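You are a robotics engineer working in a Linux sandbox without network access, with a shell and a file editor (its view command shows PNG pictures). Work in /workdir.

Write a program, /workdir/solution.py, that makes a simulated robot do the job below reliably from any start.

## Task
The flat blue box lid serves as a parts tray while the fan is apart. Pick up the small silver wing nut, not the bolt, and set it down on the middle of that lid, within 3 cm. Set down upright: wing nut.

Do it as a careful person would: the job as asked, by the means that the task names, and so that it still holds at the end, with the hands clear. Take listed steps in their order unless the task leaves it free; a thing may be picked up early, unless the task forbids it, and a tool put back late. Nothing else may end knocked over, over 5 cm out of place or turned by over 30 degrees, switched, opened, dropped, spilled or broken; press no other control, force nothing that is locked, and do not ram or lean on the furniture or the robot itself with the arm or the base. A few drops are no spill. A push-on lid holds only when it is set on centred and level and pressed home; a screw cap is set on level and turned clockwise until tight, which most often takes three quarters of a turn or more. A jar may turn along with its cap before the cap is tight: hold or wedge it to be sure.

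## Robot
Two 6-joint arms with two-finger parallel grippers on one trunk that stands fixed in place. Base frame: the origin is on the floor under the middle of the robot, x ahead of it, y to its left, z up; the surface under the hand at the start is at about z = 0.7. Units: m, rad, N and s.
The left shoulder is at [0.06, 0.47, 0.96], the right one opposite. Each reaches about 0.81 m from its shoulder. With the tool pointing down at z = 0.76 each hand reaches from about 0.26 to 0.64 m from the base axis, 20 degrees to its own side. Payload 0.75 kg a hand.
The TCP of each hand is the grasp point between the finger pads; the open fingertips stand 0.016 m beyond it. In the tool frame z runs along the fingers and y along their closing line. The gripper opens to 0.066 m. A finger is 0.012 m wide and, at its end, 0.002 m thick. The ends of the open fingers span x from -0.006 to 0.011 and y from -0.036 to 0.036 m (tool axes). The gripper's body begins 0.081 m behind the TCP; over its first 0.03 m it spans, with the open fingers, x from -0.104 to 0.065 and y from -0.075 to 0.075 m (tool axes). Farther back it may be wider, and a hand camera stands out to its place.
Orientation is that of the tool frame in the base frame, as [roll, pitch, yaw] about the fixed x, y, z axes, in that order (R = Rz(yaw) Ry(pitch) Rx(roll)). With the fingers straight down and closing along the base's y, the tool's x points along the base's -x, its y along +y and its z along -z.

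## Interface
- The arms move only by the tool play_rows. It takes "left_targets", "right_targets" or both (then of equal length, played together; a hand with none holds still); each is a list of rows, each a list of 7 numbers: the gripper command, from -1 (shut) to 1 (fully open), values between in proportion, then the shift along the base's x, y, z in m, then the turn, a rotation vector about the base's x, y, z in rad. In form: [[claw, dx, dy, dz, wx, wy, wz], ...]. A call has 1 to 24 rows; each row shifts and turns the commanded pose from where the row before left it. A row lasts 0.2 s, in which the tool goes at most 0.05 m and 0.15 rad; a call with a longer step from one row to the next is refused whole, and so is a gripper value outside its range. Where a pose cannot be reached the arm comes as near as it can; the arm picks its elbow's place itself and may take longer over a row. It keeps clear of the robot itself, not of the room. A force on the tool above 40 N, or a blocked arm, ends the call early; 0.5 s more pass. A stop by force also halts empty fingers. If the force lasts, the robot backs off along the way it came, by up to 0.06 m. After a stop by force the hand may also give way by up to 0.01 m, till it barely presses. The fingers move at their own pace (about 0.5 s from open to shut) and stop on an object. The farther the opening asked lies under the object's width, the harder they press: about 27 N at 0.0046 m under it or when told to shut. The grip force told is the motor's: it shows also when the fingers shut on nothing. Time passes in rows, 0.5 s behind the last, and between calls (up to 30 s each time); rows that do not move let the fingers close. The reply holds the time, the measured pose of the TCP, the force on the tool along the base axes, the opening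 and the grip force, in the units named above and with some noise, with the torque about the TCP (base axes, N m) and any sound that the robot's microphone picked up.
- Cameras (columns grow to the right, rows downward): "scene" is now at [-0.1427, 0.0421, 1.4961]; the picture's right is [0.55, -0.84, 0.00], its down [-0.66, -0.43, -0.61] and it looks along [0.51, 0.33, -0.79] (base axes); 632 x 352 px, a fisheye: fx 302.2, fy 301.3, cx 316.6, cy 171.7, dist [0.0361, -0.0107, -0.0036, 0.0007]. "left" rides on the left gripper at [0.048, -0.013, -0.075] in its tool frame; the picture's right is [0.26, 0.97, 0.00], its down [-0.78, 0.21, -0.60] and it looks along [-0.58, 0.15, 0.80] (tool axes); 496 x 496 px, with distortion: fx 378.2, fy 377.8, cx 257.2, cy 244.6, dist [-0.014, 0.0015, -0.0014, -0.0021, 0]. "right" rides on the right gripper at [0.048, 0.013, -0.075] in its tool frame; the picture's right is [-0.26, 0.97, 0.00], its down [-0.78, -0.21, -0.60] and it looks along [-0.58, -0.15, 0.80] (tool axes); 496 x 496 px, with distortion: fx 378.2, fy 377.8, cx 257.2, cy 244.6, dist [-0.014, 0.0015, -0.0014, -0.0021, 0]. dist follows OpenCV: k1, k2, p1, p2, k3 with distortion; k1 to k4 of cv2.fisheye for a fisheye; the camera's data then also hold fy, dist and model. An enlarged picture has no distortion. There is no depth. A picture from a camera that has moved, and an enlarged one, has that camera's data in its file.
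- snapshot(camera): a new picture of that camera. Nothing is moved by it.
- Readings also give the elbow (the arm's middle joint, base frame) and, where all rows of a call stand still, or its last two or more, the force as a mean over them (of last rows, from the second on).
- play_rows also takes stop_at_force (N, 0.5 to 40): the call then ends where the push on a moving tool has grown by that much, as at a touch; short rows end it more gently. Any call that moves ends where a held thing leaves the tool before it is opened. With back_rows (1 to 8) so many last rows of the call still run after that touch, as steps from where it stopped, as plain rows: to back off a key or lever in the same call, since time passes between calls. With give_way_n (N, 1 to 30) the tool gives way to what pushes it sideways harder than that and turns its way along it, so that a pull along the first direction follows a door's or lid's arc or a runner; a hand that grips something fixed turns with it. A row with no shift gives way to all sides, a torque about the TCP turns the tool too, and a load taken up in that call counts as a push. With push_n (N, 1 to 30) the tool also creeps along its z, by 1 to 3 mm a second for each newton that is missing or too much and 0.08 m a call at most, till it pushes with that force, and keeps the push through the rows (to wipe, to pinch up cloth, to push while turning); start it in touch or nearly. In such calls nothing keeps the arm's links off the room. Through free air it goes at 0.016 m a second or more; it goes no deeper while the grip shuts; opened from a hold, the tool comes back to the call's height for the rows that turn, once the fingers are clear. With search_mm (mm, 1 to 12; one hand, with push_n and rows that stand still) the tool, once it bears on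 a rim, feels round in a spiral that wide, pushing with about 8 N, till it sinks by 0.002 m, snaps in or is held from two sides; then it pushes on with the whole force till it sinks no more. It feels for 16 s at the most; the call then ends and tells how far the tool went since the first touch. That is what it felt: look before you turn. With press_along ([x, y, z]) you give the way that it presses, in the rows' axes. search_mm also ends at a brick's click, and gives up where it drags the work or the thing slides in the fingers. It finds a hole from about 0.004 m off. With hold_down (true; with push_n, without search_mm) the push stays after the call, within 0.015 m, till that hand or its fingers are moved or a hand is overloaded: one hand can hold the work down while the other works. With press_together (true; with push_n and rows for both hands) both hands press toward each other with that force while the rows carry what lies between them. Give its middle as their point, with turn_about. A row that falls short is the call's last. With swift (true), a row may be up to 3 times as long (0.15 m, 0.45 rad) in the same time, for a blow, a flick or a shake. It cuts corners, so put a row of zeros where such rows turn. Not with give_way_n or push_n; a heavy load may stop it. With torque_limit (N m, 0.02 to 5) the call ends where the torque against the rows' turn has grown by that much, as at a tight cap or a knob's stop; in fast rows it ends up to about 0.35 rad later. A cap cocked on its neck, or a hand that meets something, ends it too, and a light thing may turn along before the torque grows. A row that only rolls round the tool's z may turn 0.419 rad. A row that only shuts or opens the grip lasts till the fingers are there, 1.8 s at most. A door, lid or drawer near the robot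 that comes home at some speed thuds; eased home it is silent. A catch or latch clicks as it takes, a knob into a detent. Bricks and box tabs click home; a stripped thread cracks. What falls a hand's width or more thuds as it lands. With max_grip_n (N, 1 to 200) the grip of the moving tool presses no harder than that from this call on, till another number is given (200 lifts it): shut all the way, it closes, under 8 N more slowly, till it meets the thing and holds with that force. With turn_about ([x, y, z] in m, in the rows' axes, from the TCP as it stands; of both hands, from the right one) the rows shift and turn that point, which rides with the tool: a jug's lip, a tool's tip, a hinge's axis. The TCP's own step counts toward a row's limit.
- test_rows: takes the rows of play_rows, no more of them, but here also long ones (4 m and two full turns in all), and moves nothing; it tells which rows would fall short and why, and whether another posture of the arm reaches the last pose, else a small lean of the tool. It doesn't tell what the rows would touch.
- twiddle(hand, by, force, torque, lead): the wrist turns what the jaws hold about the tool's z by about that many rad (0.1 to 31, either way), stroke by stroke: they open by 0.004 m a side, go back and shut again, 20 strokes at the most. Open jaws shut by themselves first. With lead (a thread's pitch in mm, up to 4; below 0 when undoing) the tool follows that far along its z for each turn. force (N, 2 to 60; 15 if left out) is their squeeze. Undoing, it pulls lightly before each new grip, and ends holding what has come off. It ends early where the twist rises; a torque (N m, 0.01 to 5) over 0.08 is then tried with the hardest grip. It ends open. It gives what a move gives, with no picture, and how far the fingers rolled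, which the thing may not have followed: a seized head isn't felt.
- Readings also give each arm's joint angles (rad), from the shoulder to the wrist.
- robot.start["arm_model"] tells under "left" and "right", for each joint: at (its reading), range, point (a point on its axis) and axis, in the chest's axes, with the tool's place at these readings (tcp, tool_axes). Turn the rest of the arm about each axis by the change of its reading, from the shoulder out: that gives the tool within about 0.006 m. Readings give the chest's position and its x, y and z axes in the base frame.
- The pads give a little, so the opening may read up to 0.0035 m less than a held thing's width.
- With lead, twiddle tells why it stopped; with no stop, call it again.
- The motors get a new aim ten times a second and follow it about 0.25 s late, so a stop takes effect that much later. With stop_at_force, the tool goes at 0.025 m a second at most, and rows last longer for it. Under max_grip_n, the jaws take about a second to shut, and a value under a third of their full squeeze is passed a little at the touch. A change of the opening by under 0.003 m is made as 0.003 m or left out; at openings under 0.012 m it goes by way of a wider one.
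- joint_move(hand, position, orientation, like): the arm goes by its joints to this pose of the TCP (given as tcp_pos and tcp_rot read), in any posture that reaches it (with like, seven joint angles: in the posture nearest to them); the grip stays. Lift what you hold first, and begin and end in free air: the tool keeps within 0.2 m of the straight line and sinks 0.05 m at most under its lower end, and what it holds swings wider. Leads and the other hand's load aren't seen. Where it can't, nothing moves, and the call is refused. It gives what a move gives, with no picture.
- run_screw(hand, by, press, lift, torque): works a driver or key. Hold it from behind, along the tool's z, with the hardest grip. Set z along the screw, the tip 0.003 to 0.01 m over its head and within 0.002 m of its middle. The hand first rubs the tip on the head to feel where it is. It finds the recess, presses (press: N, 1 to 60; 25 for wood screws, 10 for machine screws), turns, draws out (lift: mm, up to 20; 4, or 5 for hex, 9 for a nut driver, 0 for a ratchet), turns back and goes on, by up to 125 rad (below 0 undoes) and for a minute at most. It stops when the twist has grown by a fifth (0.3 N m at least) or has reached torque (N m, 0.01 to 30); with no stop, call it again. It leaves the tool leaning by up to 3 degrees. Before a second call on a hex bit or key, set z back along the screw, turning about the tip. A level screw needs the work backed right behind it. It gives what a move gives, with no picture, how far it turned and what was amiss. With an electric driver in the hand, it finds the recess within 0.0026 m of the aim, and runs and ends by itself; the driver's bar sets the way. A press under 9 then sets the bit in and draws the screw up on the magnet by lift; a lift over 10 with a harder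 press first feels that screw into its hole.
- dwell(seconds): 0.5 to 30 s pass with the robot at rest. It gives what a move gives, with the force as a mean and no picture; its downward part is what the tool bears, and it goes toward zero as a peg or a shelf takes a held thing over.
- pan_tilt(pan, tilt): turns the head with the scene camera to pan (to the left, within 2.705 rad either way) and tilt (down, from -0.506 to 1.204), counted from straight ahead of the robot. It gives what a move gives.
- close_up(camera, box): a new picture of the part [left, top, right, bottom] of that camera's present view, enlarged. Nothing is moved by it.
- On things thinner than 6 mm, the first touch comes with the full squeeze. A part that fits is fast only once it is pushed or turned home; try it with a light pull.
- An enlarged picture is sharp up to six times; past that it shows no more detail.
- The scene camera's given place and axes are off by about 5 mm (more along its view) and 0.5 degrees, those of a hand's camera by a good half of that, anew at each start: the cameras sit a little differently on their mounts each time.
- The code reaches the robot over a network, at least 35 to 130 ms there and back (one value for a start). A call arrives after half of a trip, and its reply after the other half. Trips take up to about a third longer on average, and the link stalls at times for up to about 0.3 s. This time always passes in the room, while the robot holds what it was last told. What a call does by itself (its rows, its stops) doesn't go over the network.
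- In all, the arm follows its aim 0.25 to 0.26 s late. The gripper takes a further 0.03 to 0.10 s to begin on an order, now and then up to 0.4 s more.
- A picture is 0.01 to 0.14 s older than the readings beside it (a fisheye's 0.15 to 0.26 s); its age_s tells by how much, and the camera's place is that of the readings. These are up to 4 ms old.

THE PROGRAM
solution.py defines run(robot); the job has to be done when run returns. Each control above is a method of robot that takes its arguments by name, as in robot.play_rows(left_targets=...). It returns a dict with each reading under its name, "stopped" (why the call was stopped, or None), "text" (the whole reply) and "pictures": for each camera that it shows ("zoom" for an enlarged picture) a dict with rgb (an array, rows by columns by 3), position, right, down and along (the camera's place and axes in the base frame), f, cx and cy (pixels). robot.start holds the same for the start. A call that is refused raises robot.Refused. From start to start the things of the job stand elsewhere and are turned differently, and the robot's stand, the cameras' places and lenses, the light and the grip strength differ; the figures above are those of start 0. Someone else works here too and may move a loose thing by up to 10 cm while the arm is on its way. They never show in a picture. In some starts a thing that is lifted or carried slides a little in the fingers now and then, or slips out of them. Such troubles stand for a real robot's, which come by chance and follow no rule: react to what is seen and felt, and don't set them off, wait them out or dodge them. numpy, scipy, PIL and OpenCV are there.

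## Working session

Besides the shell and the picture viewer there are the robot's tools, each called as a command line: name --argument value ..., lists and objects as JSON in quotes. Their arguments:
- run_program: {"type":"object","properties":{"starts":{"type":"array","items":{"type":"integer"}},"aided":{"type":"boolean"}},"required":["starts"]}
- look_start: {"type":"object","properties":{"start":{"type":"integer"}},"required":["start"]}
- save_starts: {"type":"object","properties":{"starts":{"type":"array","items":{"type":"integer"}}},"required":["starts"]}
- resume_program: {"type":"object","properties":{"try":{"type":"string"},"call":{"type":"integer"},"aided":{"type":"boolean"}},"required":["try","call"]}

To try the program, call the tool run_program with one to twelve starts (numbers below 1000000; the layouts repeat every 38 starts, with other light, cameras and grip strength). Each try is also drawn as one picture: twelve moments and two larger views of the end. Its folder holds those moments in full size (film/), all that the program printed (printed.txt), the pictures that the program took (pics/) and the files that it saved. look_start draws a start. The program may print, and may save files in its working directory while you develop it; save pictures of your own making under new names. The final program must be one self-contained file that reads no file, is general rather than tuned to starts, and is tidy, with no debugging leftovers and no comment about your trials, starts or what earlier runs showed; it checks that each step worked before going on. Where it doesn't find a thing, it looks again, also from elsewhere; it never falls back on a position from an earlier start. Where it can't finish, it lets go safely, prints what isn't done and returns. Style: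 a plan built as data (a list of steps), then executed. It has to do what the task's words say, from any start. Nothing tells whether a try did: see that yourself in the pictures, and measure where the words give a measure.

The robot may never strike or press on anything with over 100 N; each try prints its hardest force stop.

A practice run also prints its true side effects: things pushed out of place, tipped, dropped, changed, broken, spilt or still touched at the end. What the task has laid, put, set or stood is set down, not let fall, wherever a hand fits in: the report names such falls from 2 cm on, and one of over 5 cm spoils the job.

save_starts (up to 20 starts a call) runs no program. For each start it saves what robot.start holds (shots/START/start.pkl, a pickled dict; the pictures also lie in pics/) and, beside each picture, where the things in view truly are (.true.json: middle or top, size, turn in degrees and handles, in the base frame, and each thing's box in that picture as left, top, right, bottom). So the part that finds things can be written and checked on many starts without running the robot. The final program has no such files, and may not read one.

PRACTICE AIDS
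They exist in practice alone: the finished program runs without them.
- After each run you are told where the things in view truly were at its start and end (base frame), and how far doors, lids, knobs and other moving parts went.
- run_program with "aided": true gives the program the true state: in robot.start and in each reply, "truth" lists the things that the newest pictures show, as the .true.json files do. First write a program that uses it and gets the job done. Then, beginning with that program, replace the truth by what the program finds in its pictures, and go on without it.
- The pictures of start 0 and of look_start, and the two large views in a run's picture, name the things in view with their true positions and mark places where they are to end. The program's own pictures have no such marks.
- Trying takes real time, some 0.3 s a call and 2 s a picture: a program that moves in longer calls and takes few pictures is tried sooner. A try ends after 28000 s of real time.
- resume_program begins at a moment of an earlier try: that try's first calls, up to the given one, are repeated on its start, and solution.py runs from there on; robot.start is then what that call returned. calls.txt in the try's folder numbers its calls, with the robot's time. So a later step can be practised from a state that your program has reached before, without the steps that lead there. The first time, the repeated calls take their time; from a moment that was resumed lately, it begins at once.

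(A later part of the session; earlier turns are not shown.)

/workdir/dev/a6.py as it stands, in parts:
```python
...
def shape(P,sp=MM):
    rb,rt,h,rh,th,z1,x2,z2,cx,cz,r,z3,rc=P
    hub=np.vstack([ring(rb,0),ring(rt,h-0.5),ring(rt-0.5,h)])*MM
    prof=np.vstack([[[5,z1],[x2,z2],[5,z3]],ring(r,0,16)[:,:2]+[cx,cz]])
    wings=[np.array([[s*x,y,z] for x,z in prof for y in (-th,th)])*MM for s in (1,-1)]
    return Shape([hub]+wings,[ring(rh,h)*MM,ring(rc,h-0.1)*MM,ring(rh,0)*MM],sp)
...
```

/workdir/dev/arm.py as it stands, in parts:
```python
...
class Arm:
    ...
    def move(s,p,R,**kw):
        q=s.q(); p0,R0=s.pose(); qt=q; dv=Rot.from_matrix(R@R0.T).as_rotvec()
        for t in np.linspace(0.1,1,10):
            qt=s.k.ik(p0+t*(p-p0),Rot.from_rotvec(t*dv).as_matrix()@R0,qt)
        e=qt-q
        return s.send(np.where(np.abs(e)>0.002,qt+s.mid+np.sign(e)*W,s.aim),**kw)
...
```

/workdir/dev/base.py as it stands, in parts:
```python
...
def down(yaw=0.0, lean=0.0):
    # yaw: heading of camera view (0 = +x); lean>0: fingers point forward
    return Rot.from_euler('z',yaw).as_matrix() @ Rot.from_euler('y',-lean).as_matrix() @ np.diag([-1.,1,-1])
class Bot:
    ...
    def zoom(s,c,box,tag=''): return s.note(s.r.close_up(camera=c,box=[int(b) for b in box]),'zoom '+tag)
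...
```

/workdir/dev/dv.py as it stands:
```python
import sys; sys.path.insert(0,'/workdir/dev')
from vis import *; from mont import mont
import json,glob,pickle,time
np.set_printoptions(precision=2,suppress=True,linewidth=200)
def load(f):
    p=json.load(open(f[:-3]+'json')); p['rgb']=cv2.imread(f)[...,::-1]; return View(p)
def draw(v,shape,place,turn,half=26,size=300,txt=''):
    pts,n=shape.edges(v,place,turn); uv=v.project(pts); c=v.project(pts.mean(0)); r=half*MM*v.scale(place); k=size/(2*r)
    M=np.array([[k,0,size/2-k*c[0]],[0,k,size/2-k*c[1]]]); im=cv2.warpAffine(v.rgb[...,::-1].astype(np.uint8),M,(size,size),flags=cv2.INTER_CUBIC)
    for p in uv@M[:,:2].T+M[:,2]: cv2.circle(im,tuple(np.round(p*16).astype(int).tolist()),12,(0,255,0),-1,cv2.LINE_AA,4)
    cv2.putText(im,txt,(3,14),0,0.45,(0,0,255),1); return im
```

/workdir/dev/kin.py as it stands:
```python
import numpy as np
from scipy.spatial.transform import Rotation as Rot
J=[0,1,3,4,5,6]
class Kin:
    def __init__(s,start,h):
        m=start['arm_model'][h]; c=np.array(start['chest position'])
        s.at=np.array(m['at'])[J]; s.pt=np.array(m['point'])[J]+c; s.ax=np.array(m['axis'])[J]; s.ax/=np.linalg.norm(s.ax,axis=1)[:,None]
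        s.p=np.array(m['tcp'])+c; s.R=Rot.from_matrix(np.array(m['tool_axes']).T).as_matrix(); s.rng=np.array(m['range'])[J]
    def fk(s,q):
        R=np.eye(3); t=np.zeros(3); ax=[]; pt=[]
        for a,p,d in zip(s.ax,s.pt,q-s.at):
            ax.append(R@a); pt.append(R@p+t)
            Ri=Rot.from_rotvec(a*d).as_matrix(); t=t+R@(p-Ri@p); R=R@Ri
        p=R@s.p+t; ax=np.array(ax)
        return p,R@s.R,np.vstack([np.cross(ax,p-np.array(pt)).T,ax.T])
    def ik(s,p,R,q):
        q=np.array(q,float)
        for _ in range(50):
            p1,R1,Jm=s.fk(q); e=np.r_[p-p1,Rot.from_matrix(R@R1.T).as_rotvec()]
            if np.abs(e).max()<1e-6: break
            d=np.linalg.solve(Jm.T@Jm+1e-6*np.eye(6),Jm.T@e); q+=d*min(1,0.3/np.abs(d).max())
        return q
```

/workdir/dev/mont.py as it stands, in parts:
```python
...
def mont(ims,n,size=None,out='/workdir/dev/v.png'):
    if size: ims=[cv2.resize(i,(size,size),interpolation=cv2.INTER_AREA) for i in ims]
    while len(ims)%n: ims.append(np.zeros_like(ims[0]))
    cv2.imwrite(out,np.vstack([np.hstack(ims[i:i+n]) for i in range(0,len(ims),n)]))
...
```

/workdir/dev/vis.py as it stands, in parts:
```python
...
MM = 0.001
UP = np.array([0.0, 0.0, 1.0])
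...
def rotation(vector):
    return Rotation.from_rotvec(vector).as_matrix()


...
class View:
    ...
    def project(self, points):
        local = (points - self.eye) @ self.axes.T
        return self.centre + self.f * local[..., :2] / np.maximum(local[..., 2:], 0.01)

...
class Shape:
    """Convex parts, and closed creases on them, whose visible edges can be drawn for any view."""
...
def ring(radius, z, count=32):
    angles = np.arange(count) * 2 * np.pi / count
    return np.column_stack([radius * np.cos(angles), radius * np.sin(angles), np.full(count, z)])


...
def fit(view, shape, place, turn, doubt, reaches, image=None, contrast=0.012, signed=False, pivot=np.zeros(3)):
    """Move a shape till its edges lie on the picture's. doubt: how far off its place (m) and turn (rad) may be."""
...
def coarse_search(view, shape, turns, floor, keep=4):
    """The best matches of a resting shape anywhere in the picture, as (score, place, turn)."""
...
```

run_program --starts '[1,2,3,7,8,10,11,14,18,20,24,33]' --aided true

```text
start 1: the program ran to its end; ended at 8 s after 10 calls; force stops 0; side effects: none; picture: runs/010_start1/film.png
truly, at the start (base frame, m): box lid middle [0.304, 0.178, 0.712], turned -98.0 degrees; bolt middle [0.4, -0.17, 0.709], turned -90.0 degrees; paint brush middle [0.51, -0.28, 0.708], turned 5.0 degrees; sponge middle [0.63, -0.115, 0.716]; washing up bowl middle [0.74, 0.14, 0.775], turned -90.0 degrees
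truly, at the end (base frame, m): wing nut middle [0.31, -0.155, 0.71], turned 37.0 degrees; box lid middle [0.304, 0.178, 0.712], turned -98.0 degrees; bolt middle [0.4, -0.17, 0.709], turned -90.0 degrees; paint brush middle [0.51, -0.28, 0.708], turned 5.0 degrees; sponge middle [0.63, -0.115, 0.716]
truly, parts that move: fourth rim clip of the small front guard turns from 0 (shut) to 70 (open) degrees: 70 at the start, 70 to 70 on the way, 70 at the end

start 2: the program ran to its end; ended at 8 s after 10 calls; force stops 0; side effects: none; picture: runs/010_start2/film.png
truly, at the start (base frame, m): box lid middle [0.314, 0.172, 0.712], turned 119.0 degrees; bolt middle [0.4, -0.17, 0.709], turned -90.0 degrees; paint brush middle [0.51, -0.28, 0.708], turned 5.0 degrees; sponge middle [0.63, -0.115, 0.716]; washing up bowl middle [0.74, 0.14, 0.775], turned -90.0 degrees
truly, at the end (base frame, m): wing nut middle [0.287, -0.137, 0.71], turned 43.0 degrees; box lid middle [0.314, 0.172, 0.712], turned 119.0 degrees; bolt middle [0.4, -0.17, 0.709], turned -90.0 degrees; paint brush middle [0.51, -0.28, 0.708], turned 5.0 degrees; sponge middle [0.63, -0.115, 0.716]
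truly, parts that move: fourth rim clip of the small front guard turns from 0 (shut) to 70 (open) degrees: 70 at the start, 70 to 70 on the way, 70 at the end

start 3: the program ran to its end; ended at 8 s after 10 calls; force stops 0; side effects: none; picture: runs/010_start3/film.png
truly, at the start (base frame, m): box lid middle [0.333, 0.159, 0.712], turned -10.0 degrees; bolt middle [0.4, -0.17, 0.709], turned -90.0 degrees; paint brush middle [0.51, -0.28, 0.708], turned 5.0 degrees; washing up bowl middle [0.74, 0.14, 0.775], turned -90.0 degrees; sponge middle [0.63, -0.115, 0.716]
truly, at the end (base frame, m): wing nut middle [0.234, -0.121, 0.71], turned -177.0 degrees; box lid middle [0.333, 0.159, 0.712], turned -10.0 degrees; bolt middle [0.4, -0.17, 0.709], turned -90.0 degrees; paint brush middle [0.51, -0.28, 0.708], turned 5.0 degrees; sponge middle [0.63, -0.115, 0.716]
truly, parts that move: fourth rim clip of the small front guard turns from 0 (shut) to 70 (open) degrees: 70 at the start, 70 to 70 on the way, 70 at the end

start 7: the program ran to its end; ended at 7 s after 10 calls; force stops 0; side effects: none; picture: runs/010_start7/film.png
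truly, at the start (base frame, m): box lid middle [0.353, 0.161, 0.712], turned 167.0 degrees; bolt middle [0.45, -0.12, 0.709], turned -90.0 degrees; paint brush middle [0.56, -0.23, 0.708], turned 5.0 degrees; sponge middle [0.68, -0.065, 0.716]; washing up bowl middle [0.79, 0.19, 0.775], turned -90.0 degrees
truly, at the end (base frame, m): wing nut middle [0.337, -0.093, 0.71], turned -111.0 degrees; box lid middle [0.353, 0.161, 0.712], turned 167.0 degrees; bolt middle [0.45, -0.12, 0.709], turned -90.0 degrees; paint brush middle [0.56, -0.23, 0.708], turned 5.0 degrees; sponge middle [0.68, -0.065, 0.716]
truly, parts that move: fourth rim clip of the small front guard turns from 0 (shut) to 70 (open) degrees: 70 at the start, 70 to 70 on the way, 70 at the end

start 8: the program ran to its end; ended at 8 s after 10 calls; force stops 0; side effects: none; picture: runs/010_start8/film.png
truly, at the start (base frame, m): box lid middle [0.357, 0.14, 0.712], turned -114.0 degrees; bolt middle [0.45, -0.17, 0.709], turned -90.0 degrees; paint brush middle [0.56, -0.28, 0.708], turned 5.0 degrees; sponge middle [0.68, -0.115, 0.716]; washing up bowl middle [0.79, 0.14, 0.775], turned -90.0 degrees
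truly, at the end (base frame, m): wing nut middle [0.37, -0.169, 0.71], turned 80.0 degrees; box lid middle [0.357, 0.14, 0.712], turned -114.0 degrees; bolt middle [0.45, -0.17, 0.709], turned -90.0 degrees; paint brush middle [0.56, -0.28, 0.708], turned 5.0 degrees; sponge middle [0.68, -0.115, 0.716]
truly, parts that move: fourth rim clip of the small front guard turns from 0 (shut) to 70 (open) degrees: 70 at the start, 70 to 70 on the way, 70 at the end

start 10: the program ran to its end; ended at 8 s after 10 calls; force stops 0; side effects: none; picture: runs/010_start10/film.png
truly, at the start (base frame, m): box lid middle [0.374, 0.169, 0.712], turned 21.0 degrees; bolt middle [0.45, -0.12, 0.709], turned -90.0 degrees; paint brush middle [0.56, -0.23, 0.708], turned 5.0 degrees; sponge middle [0.68, -0.065, 0.716]; washing up bowl middle [0.79, 0.19, 0.775], turned -90.0 degrees
truly, at the end (base frame, m): wing nut middle [0.273, -0.073, 0.71], turned 178.0 degrees; box lid middle [0.374, 0.169, 0.712], turned 21.0 degrees; bolt middle [0.45, -0.12, 0.709], turned -90.0 degrees; paint brush middle [0.56, -0.23, 0.708], turned 5.0 degrees; sponge middle [0.68, -0.065, 0.716]
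truly, parts that move: fourth rim clip of the small front guard turns from 0 (shut) to 70 (open) degrees: 70 at the start, 70 to 70 on the way, 70 at the end

start 11: the program ran to its end; ended at 8 s after 10 calls; force stops 0; side effects: none; picture: runs/010_start11/film.png
truly, at the start (base frame, m): box lid middle [0.404, 0.119, 0.712], turned -144.0 degrees; bolt middle [0.5, -0.17, 0.709], turned -90.0 degrees; paint brush middle [0.61, -0.28, 0.708], turned 5.0 degrees; sponge middle [0.73, -0.115, 0.716]
truly, at the end (base frame, m): wing nut middle [0.349, -0.151, 0.71], turned 88.0 degrees; box lid middle [0.404, 0.119, 0.712], turned -144.0 degrees; bolt middle [0.5, -0.17, 0.709], turned -90.0 degrees; paint brush middle [0.61, -0.28, 0.708], turned 5.0 degrees
truly, parts that move: fourth rim clip of the small front guard turns from 0 (shut) to 70 (open) degrees: 70 at the start, 70 to 70 on the way, 70 at the end

start 14: the program ran to its end; ended at 8 s after 10 calls; force stops 0; side effects: none; picture: runs/010_start14/film.png
truly, at the start (base frame, m): box lid middle [0.34, 0.038, 0.712], turned -162.0 degrees; paint brush middle [0.56, -0.33, 0.708], turned 5.0 degrees; bolt middle [0.45, -0.22, 0.709], turned -90.0 degrees; fourth rim clip of the small front guard middle [0.647, -0.523, 0.779], turned to 70.0 degrees (shut 0.0, open 70.0); sponge middle [0.68, -0.165, 0.716]
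truly, at the end (base frame, m): wing nut middle [0.24, -0.207, 0.71], turned 177.0 degrees; box lid middle [0.34, 0.038, 0.712], turned -162.0 degrees; bolt middle [0.45, -0.22, 0.709], turned -90.0 degrees; paint brush middle [0.56, -0.33, 0.708], turned 5.0 degrees; sponge middle [0.68, -0.165, 0.716]
truly, parts that move: fourth rim clip of the small front guard turns from 0 (shut) to 70 (open) degrees: 70 at the start, 70 to 70 on the way, 70 at the end

start 18: the program ran to its end; ended at 7 s after 10 calls; force stops 0; side effects: none; picture: runs/010_start18/film.png
truly, at the start (base frame, m): box lid middle [0.38, 0.225, 0.712], turned -172.0 degrees; bolt middle [0.45, -0.12, 0.709], turned -90.0 degrees; paint brush middle [0.56, -0.23, 0.708], turned 5.0 degrees; sponge middle [0.68, -0.065, 0.716]; washing up bowl middle [0.79, 0.19, 0.775], turned -90.0 degrees
truly, at the end (base frame, m): wing nut middle [0.245, -0.06, 0.71], turned 171.0 degrees; box lid middle [0.38, 0.225, 0.712], turned -172.0 degrees; bolt middle [0.45, -0.12, 0.709], turned -90.0 degrees; paint brush middle [0.56, -0.23, 0.708], turned 5.0 degrees; sponge middle [0.68, -0.065, 0.716]
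truly, parts that move: fourth rim clip of the small front guard turns from 0 (shut) to 70 (open) degrees: 70 at the start, 70 to 70 on the way, 70 at the end

start 20: the program ran to its end; ended at 8 s after 10 calls; force stops 0; side effects: none; picture: runs/010_start20/film.png
truly, at the start (base frame, m): box lid middle [0.319, 0.067, 0.712], turned 3.0 degrees; bolt middle [0.4, -0.17, 0.709], turned -90.0 degrees; paint brush middle [0.51, -0.28, 0.708], turned 5.0 degrees; washing up bowl middle [0.74, 0.14, 0.775], turned -90.0 degrees; sponge middle [0.63, -0.115, 0.716]
truly, at the end (base frame, m): wing nut middle [0.297, -0.132, 0.71], turned 151.0 degrees; box lid middle [0.319, 0.067, 0.712], turned 3.0 degrees; bolt middle [0.4, -0.17, 0.709], turned -90.0 degrees; paint brush middle [0.51, -0.28, 0.708], turned 5.0 degrees; sponge middle [0.63, -0.115, 0.716]
truly, parts that move: fourth rim clip of the small front guard turns from 0 (shut) to 70 (open) degrees: 70 at the start, 70 to 70 on the way, 70 at the end

start 24: the program ran to its end; ended at 8 s after 10 calls; force stops 0; side effects: none; picture: runs/010_start24/film.png
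truly, at the start (base frame, m): box lid middle [0.368, 0.147, 0.712], turned -87.0 degrees; bolt middle [0.45, -0.17, 0.709], turned -90.0 degrees; paint brush middle [0.56, -0.28, 0.708], turned 5.0 degrees; sponge middle [0.68, -0.115, 0.716]
truly, at the end (base frame, m): wing nut middle [0.277, -0.151, 0.71], turned -45.0 degrees; box lid middle [0.368, 0.147, 0.712], turned -87.0 degrees; bolt middle [0.45, -0.17, 0.709], turned -90.0 degrees; paint brush middle [0.56, -0.28, 0.708], turned 5.0 degrees; sponge middle [0.68, -0.115, 0.716]
truly, parts that move: fourth rim clip of the small front guard turns from 0 (shut) to 70 (open) degrees: 70 at the start, 70 to 70 on the way, 70 at the end

start 33: the program ran to its end; ended at 8 s after 10 calls; force stops 0; side effects: none; picture: runs/010_start33/film.png
truly, at the start (base frame, m): box lid middle [0.54, 0.002, 0.712], turned -127.0 degrees; bolt middle [0.339, -0.226, 0.709], turned -135.0 degrees; paint brush middle [0.339, -0.382, 0.708], turned -40.0 degrees; sponge middle [0.541, -0.35, 0.716]
truly, at the end (base frame, m): wing nut middle [0.238, 0.0, 0.71], turned -32.0 degrees; box lid middle [0.54, 0.002, 0.712], turned -127.0 degrees; bolt middle [0.339, -0.226, 0.709], turned -135.0 degrees; paint brush middle [0.339, -0.382, 0.708], turned -40.0 degrees; sponge middle [0.541, -0.35, 0.716]
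```

```bash
cd /workdir/dev; cat > a8.py <<'E'
from dv import *
from a6 import shape
P=np.array([8.07,6.05,8.8,3.7,1.25,0.7,15.86,10.46,15.75,16.3,3.24,8.45,5.9]); sh=shape(P); turns=[(rotation(UP*a),0) for a in np.arange(36)*np.pi/36]
ims=[]; wide=[]
for d in sorted(glob.glob('../runs/010_start*')):
    T=json.load(open(d+'/truth.json'))[1]; nut=np.array(T['wing nut']['centre']); fs=sorted(glob.glob(d+'/pics/*zoom.png')); wide.append(cv2.imread(fs[0]))
    out=d[-8:]
    for f in fs[1:4]:
        v=load(f); c=coarse_search(v,sh,turns,lambda p:0.7,keep=6)
        r=[fit(v,sh,m[1],m[2],[.005,.005,.005,.05,.05,.2],np.array([1.5,1.2,1,.8,.6,.5])*MM,pivot=UP*0.01) for m in c]
        ok=np.array([np.linalg.norm((x[0]-nut)[:2])<0.035 for x in r]); sc=np.array([x[2] for x in r]); cs=np.array([m[0] for m in c])
        out+=' | T %.2f/%.2f F %.2f/%.2f'%(max(cs[ok],default=0),max(sc[ok],default=0),max(cs[~ok],default=0),max(sc[~ok],default=0))
        k=int(np.argmax(sc))
        if f==fs[1]: out+=' err '+str(np.round((r[k][0]-nut+[0,0,.01])*1000)); ims.append(draw(v,sh,*r[k][:2],size=300,txt='%.2f'%sc[k]))
    print(out)
mont(wide+ims,6,300)
E
time python3 a8.py
```

```text
0_start1 | T 0.33/0.56 F 0.28/0.28 err [-2.  7. -1.] | T 0.37/0.57 F 0.00/0.00 | T 0.00/0.00 F 0.16/0.25
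_start10 | T 0.37/0.57 F 0.29/0.25 err [11. -4. -1.] | T 0.00/0.00 F 0.18/0.26 | T 0.34/0.55 F 0.00/0.00
_start11 | T 0.35/0.58 F 0.27/0.25 err [12. -2. -1.] | T 0.35/0.50 F 0.00/0.00 | T 0.00/0.00 F 0.16/0.27
_start14 | T 0.28/0.38 F 0.00/0.00 err [ 5. -8. -1.] | T 0.37/0.57 F 0.00/0.00 | T 0.00/0.00 F 0.17/0.25
_start18 | T 0.33/0.47 F 0.29/0.25 err [-11.   1.  -2.] | T 0.00/0.00 F 0.16/0.23 | T 0.40/0.48 F 0.00/0.00
0_start2 | T 0.36/0.55 F 0.28/0.27 err [ 0.  8. -2.] | T 0.35/0.52 F 0.00/0.00 | T 0.00/0.00 F 0.15/0.25
_start20 | T 0.35/0.55 F 0.29/0.23 err [-4.  6. -1.] | T 0.35/0.53 F 0.00/0.00 | T 0.00/0.00 F 0.14/0.25
_start24 | T 0.37/0.48 F 0.27/0.22 err [ -0. -10.  -1.] | T 0.26/0.45 F 0.00/0.00 | T 0.00/0.00 F 0.14/0.26
0_start3 | T 0.00/0.00 F 0.26/0.22 err [ 173. -175.    0.] | T 0.22/0.39 F 0.17/0.20 | T 0.00/0.00 F 0.16/0.25
_start33 | T 0.21/0.32 F 0.16/0.22 err [-2.  8. -0.] | T 0.00/0.00 F 0.17/0.23 | T 0.35/0.55 F 0.00/0.00
0_start7 | T 0.35/0.56 F 0.26/0.27 err [ 2.  2. -2.] | T 0.00/0.00 F 0.19/0.24 | T 0.36/0.53 F 0.00/0.00
0_start8 | T 0.34/0.59 F 0.27/0.28 err [-5. -7. -2.] | T 0.00/0.00 F 0.17/0.22 | T 0.00/0.00 F 0.16/0.29
real	0m40.493s
user	0m39.888s
sys	0m0.394s
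```

View /workdir/dev/v.png

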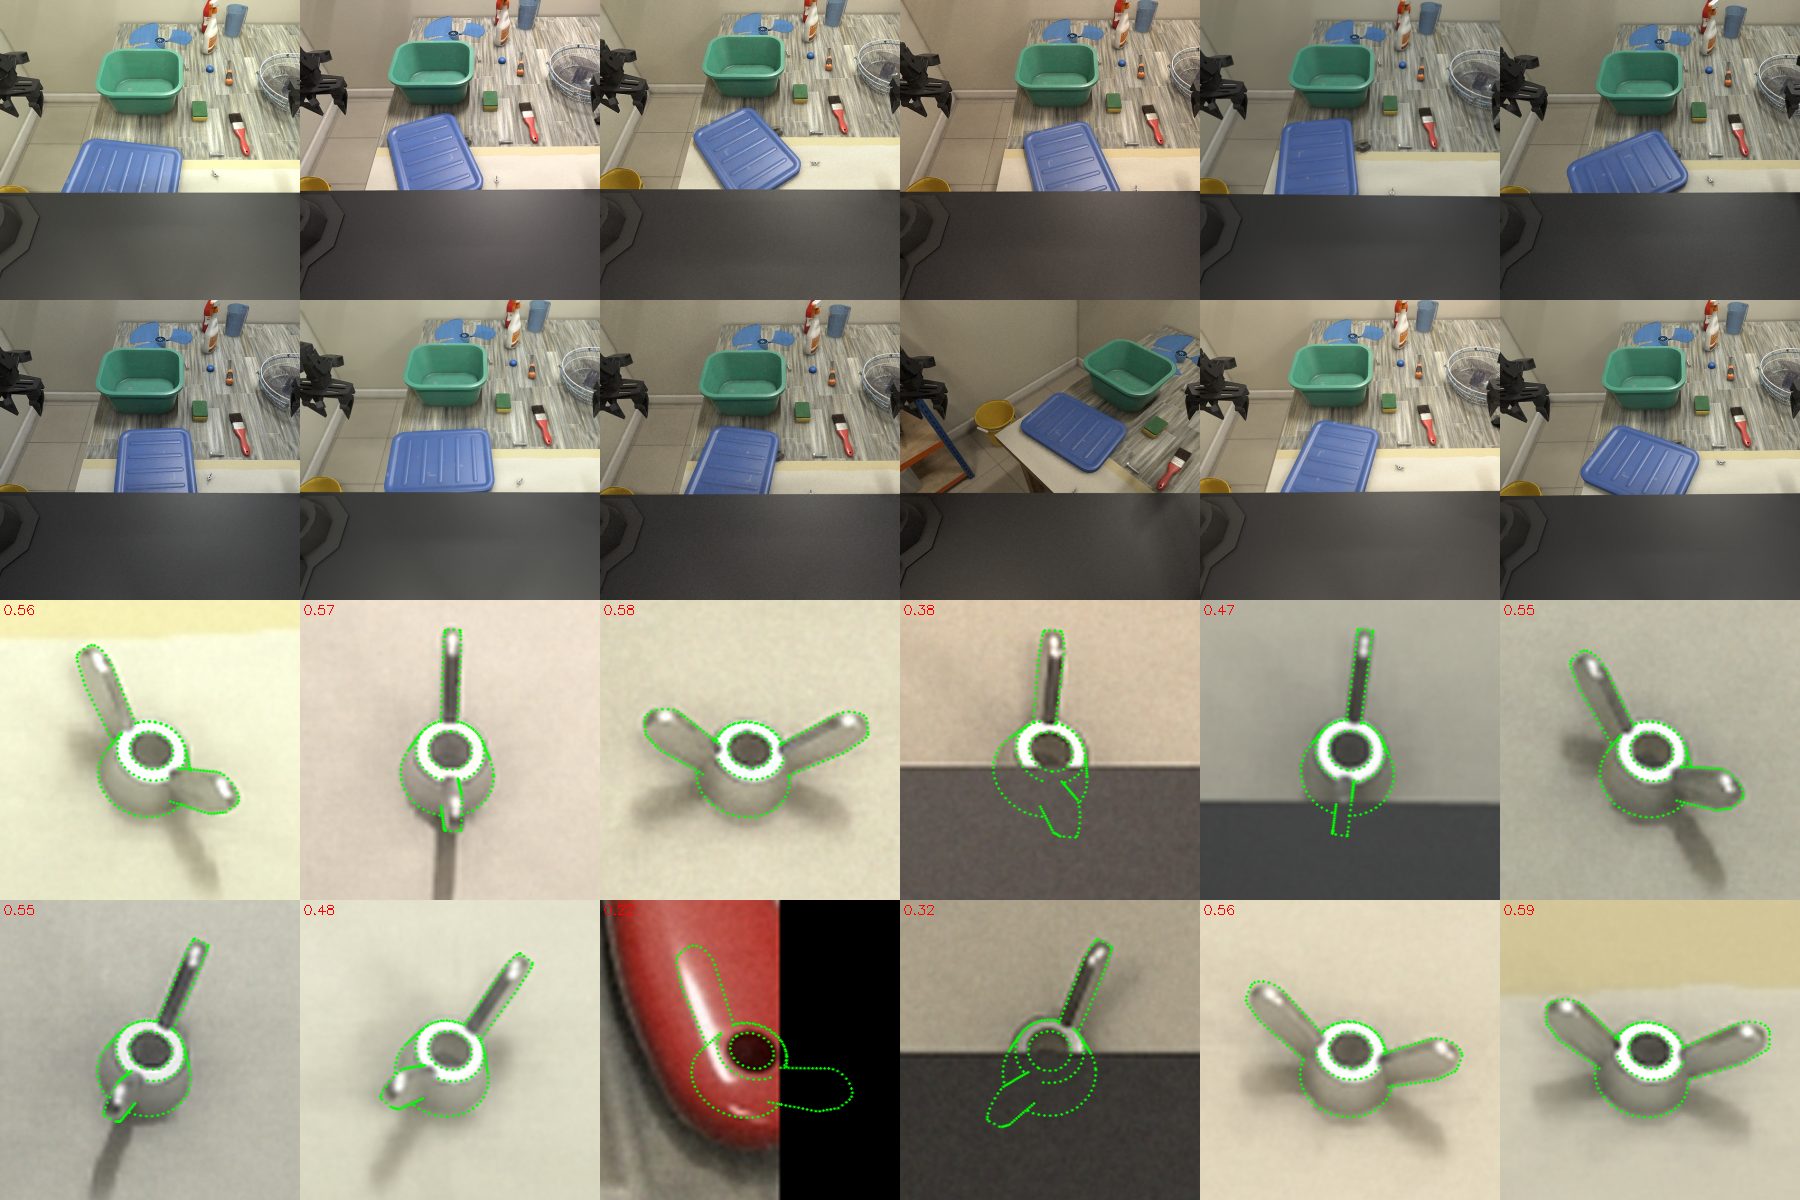

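```bash
cd /workdir; cat > dev/e7.py <<'E'
import re
def run(robot):
    b=Bot(robot); a=Arm(b,'right'); l=Arm(b,'left'); h='right'
    l.move(np.array([0.36,0.42,0.98]),down(0)); a.move(np.array([0.33,-0.12,0.85]),down(1.0))
    p0,R0,_=a.k.fk(a.aim)
    for lean in (-30,-15,0,15,25,35):
        out=''
        for hd in (-90,-45,0,45,90,135,180):
            R1=down(np.radians(hd)); R=down(np.radians(hd),np.radians(lean)); p=np.array([0.32,-0.12,0.703])-R@[0.0037,0,0.016]
            rows=[[0,0,0,0,0,0,np.radians(hd)-1.0],[0,*(p-p0),*Rot.from_matrix(R@R1.T).as_rotvec()]]+[[0,-0.008,0,0,0,0,0]]*20
            t=robot.test_rows(right_targets=[list(map(float,r)) for r in rows])['text']
            m=re.search(r'\(row (\d+): ([^;]*)',t)
            out+=' | %d: '%hd+('ok' if not m else '%.3f %s'%(0.32-0.008*(int(m[1])-3),'body' if 'body' in m[2] else m[2][-14:]))
        print(lean,out)
E
cat dev/base.py dev/kin.py dev/arm.py dev/e7.py > solution.py
cd dev; cat > a9.py <<'E'
from dv import *
def rr(a,b,r,z):
    c=ring(r,z,32); return c+np.column_stack([np.sign(c[:,0]+1e-9)*(a-r),np.sign(c[:,1]+1e-9)*(b-r),0*c[:,0]])
def lid(a=0.2,b=0.145,r=0.045,ins=0.004,z0=0.003):
    return Shape([np.vstack([rr(a,b,r,z0),rr(a-ins,b-ins,r-ins,0.022)])],[],0.01)
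D=[]
for d in sorted(glob.glob('../runs/010_start*')):
    T=json.load(open(d+'/truth.json'))[1]; D.append((load(sorted(glob.glob(d+'/pics/*zoom.png'))[0]),T['box lid']))
def run(sh,show=False):
    S=[];E=[];ims=[]
    for v,t in D:
        blue=np.clip(v.shade[...,2]-v.shade[...,0],0.1,0.5)
        p=np.array([*t['centre'][:2],0.7]); R=rotation(UP*np.radians(t['yaw']))
        p1,R1,s=fit(v,sh,p,R,[.03,.03,.005,.008,.008,.1],np.array([25,15,10,6,4,3])*MM,image=-blue,contrast=0.05,signed=True)
        S.append(s);E.append((p1-p)*1000)
        if show: ims.append(draw(v,sh,p1,R1,half=270,size=450,txt='%.2f'%s))
    if show: mont(ims[::3],4)
    return np.array(S),np.array(E)
for kw in [{},dict(r=0.035),dict(r=0.055),dict(ins=0.0),dict(ins=0.008),dict(ins=0.012),dict(z0=0.012),dict(a=0.197,b=0.142),dict(a=0.203,b=0.148)]:
    S,E=run(lid(**kw)); print(kw,S.mean().round(3),E.mean(0),E.std(0))
S,E=run(lid(),True); print(S); print(E.T.round(0))
for v,t in D[:12:2]:
    c=v.project(np.array(t['centre'])).astype(int); x=v.rgb[c[1]-8:c[1]+8,c[0]-8:c[0]+8].mean((0,1)); print(x.round(),np.log((x[2]+20)/(x[0]+20)).round(2),'plate',v.rgb[500:560,250:350].mean((0,1)).round())
E
python3 a9.py
```

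```text
{} 0.455 [1.7  0.36 1.04] [6.42 7.14 5.12]
{'r': 0.035} 0.41 [2.01 0.13 0.67] [6.06 6.97 4.62]
{'r': 0.055} 0.464 [ 1.31 -0.03  1.94] [5.83 7.   4.63]
{'ins': 0.0} 0.462 [ 2.95  0.35 -5.25] [5.91 7.07 5.15]
{'ins': 0.008} 0.425 [2.48 0.27 4.89] [7.35 6.84 3.79]
{'ins': 0.012} 0.418 [5.7  0.84 5.55] [7.67 6.92 2.76]
{'z0': 0.012} 0.469 [ 0.05 -0.    2.41] [5.76 7.08 4.95]
{'a': 0.197, 'b': 0.142} 0.395 [ 2.79 -0.41  3.4 ] [7.44 6.74 3.07]
{'a': 0.203, 'b': 0.148} 0.423 [ 3.8   0.46 -4.82] [7.08 7.78 5.21]
[0.42 0.31 0.55 0.45 0.49 0.41 0.32 0.48 0.44 0.66 0.45 0.5 ]
[[ -2.  16.  11.   5.  -9.  -0.  -2.   2.  -5.   3.   4.  -1.]
 [ 10.   1.  -1. -11.   1.   7.   8. -11.  -3.   9.   2.  -8.]
 [  6.   2.   8.  -1.   4.   2.   8.   0.   1.  -6.  -5.  -8.]]
[117. 144. 193.] 0.44 plate [89. 88. 82.]
[111. 131. 177.] 0.41 plate [72. 69. 65.]
[ 71.  93. 144.] 0.59 plate [62. 62. 60.]
[ 99. 118. 165.] 0.44 plate [65. 66. 66.]
[ 79.  99. 146.] 0.51 plate [66. 64. 61.]
[ 99. 119. 168.] 0.46 plate [79. 75. 71.]
```

run_program --starts '[3]' --aided true

```text
start 3: the program ran to its end; ended at 6 s after 44 calls; force stops 0; side effects: none; picture: runs/011_start3/film.png
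truly, at the start (base frame, m): box lid middle [0.333, 0.159, 0.712], turned -10.0 degrees; bolt middle [0.4, -0.17, 0.709], turned -90.0 degrees; paint brush middle [0.51, -0.28, 0.708], turned 5.0 degrees; washing up bowl middle [0.74, 0.14, 0.775], turned -90.0 degrees; sponge middle [0.63, -0.115, 0.716]
truly, at the end (base frame, m): box lid middle [0.333, 0.159, 0.712], turned -10.0 degrees; bolt middle [0.4, -0.17, 0.709], turned -90.0 degrees; paint brush middle [0.51, -0.28, 0.708], turned 5.0 degrees; sponge middle [0.63, -0.115, 0.716]
-30  | -90: 0.256 body | -45: 0.216 body | 0: 0.184 body | 45: 0.208 body | 90: 0.248 body | 135: 0.312 body | 180: 0.328 body
-15  | -90: 0.256 body | -45: 0.224 body | 0: 0.208 body | 45: 0.224 body | 90: 0.248 body | 135: 0.296 body | 180: 0.328 body
0  | -90: 0.256 body | -45: 0.240 body | 0: 0.240 body | 45: 0.240 body | 90: 0.248 body | 135: 0.272 body | 180: 0.288 body
15  | -90: 0.256 body | -45: 0.256 body | 0: 0.264 body | 45: 0.256 body | 90: 0.248 body | 135: 0.224 body | 180: 0.192 body
25  | -90: 0.256 body | -45: 0.272 body | 0: 0.272 body | 45: 0.272 body | 90: 0.248 body | 135: 0.216 body | 180: 0.176 body
35  | -90: 0.256 body | -45: 0.280 body | 0: 0.304 body | 45: 0.328 m this posture | 90: 0.248 body | 135: 0.208 body | 180: 0.168 body
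```

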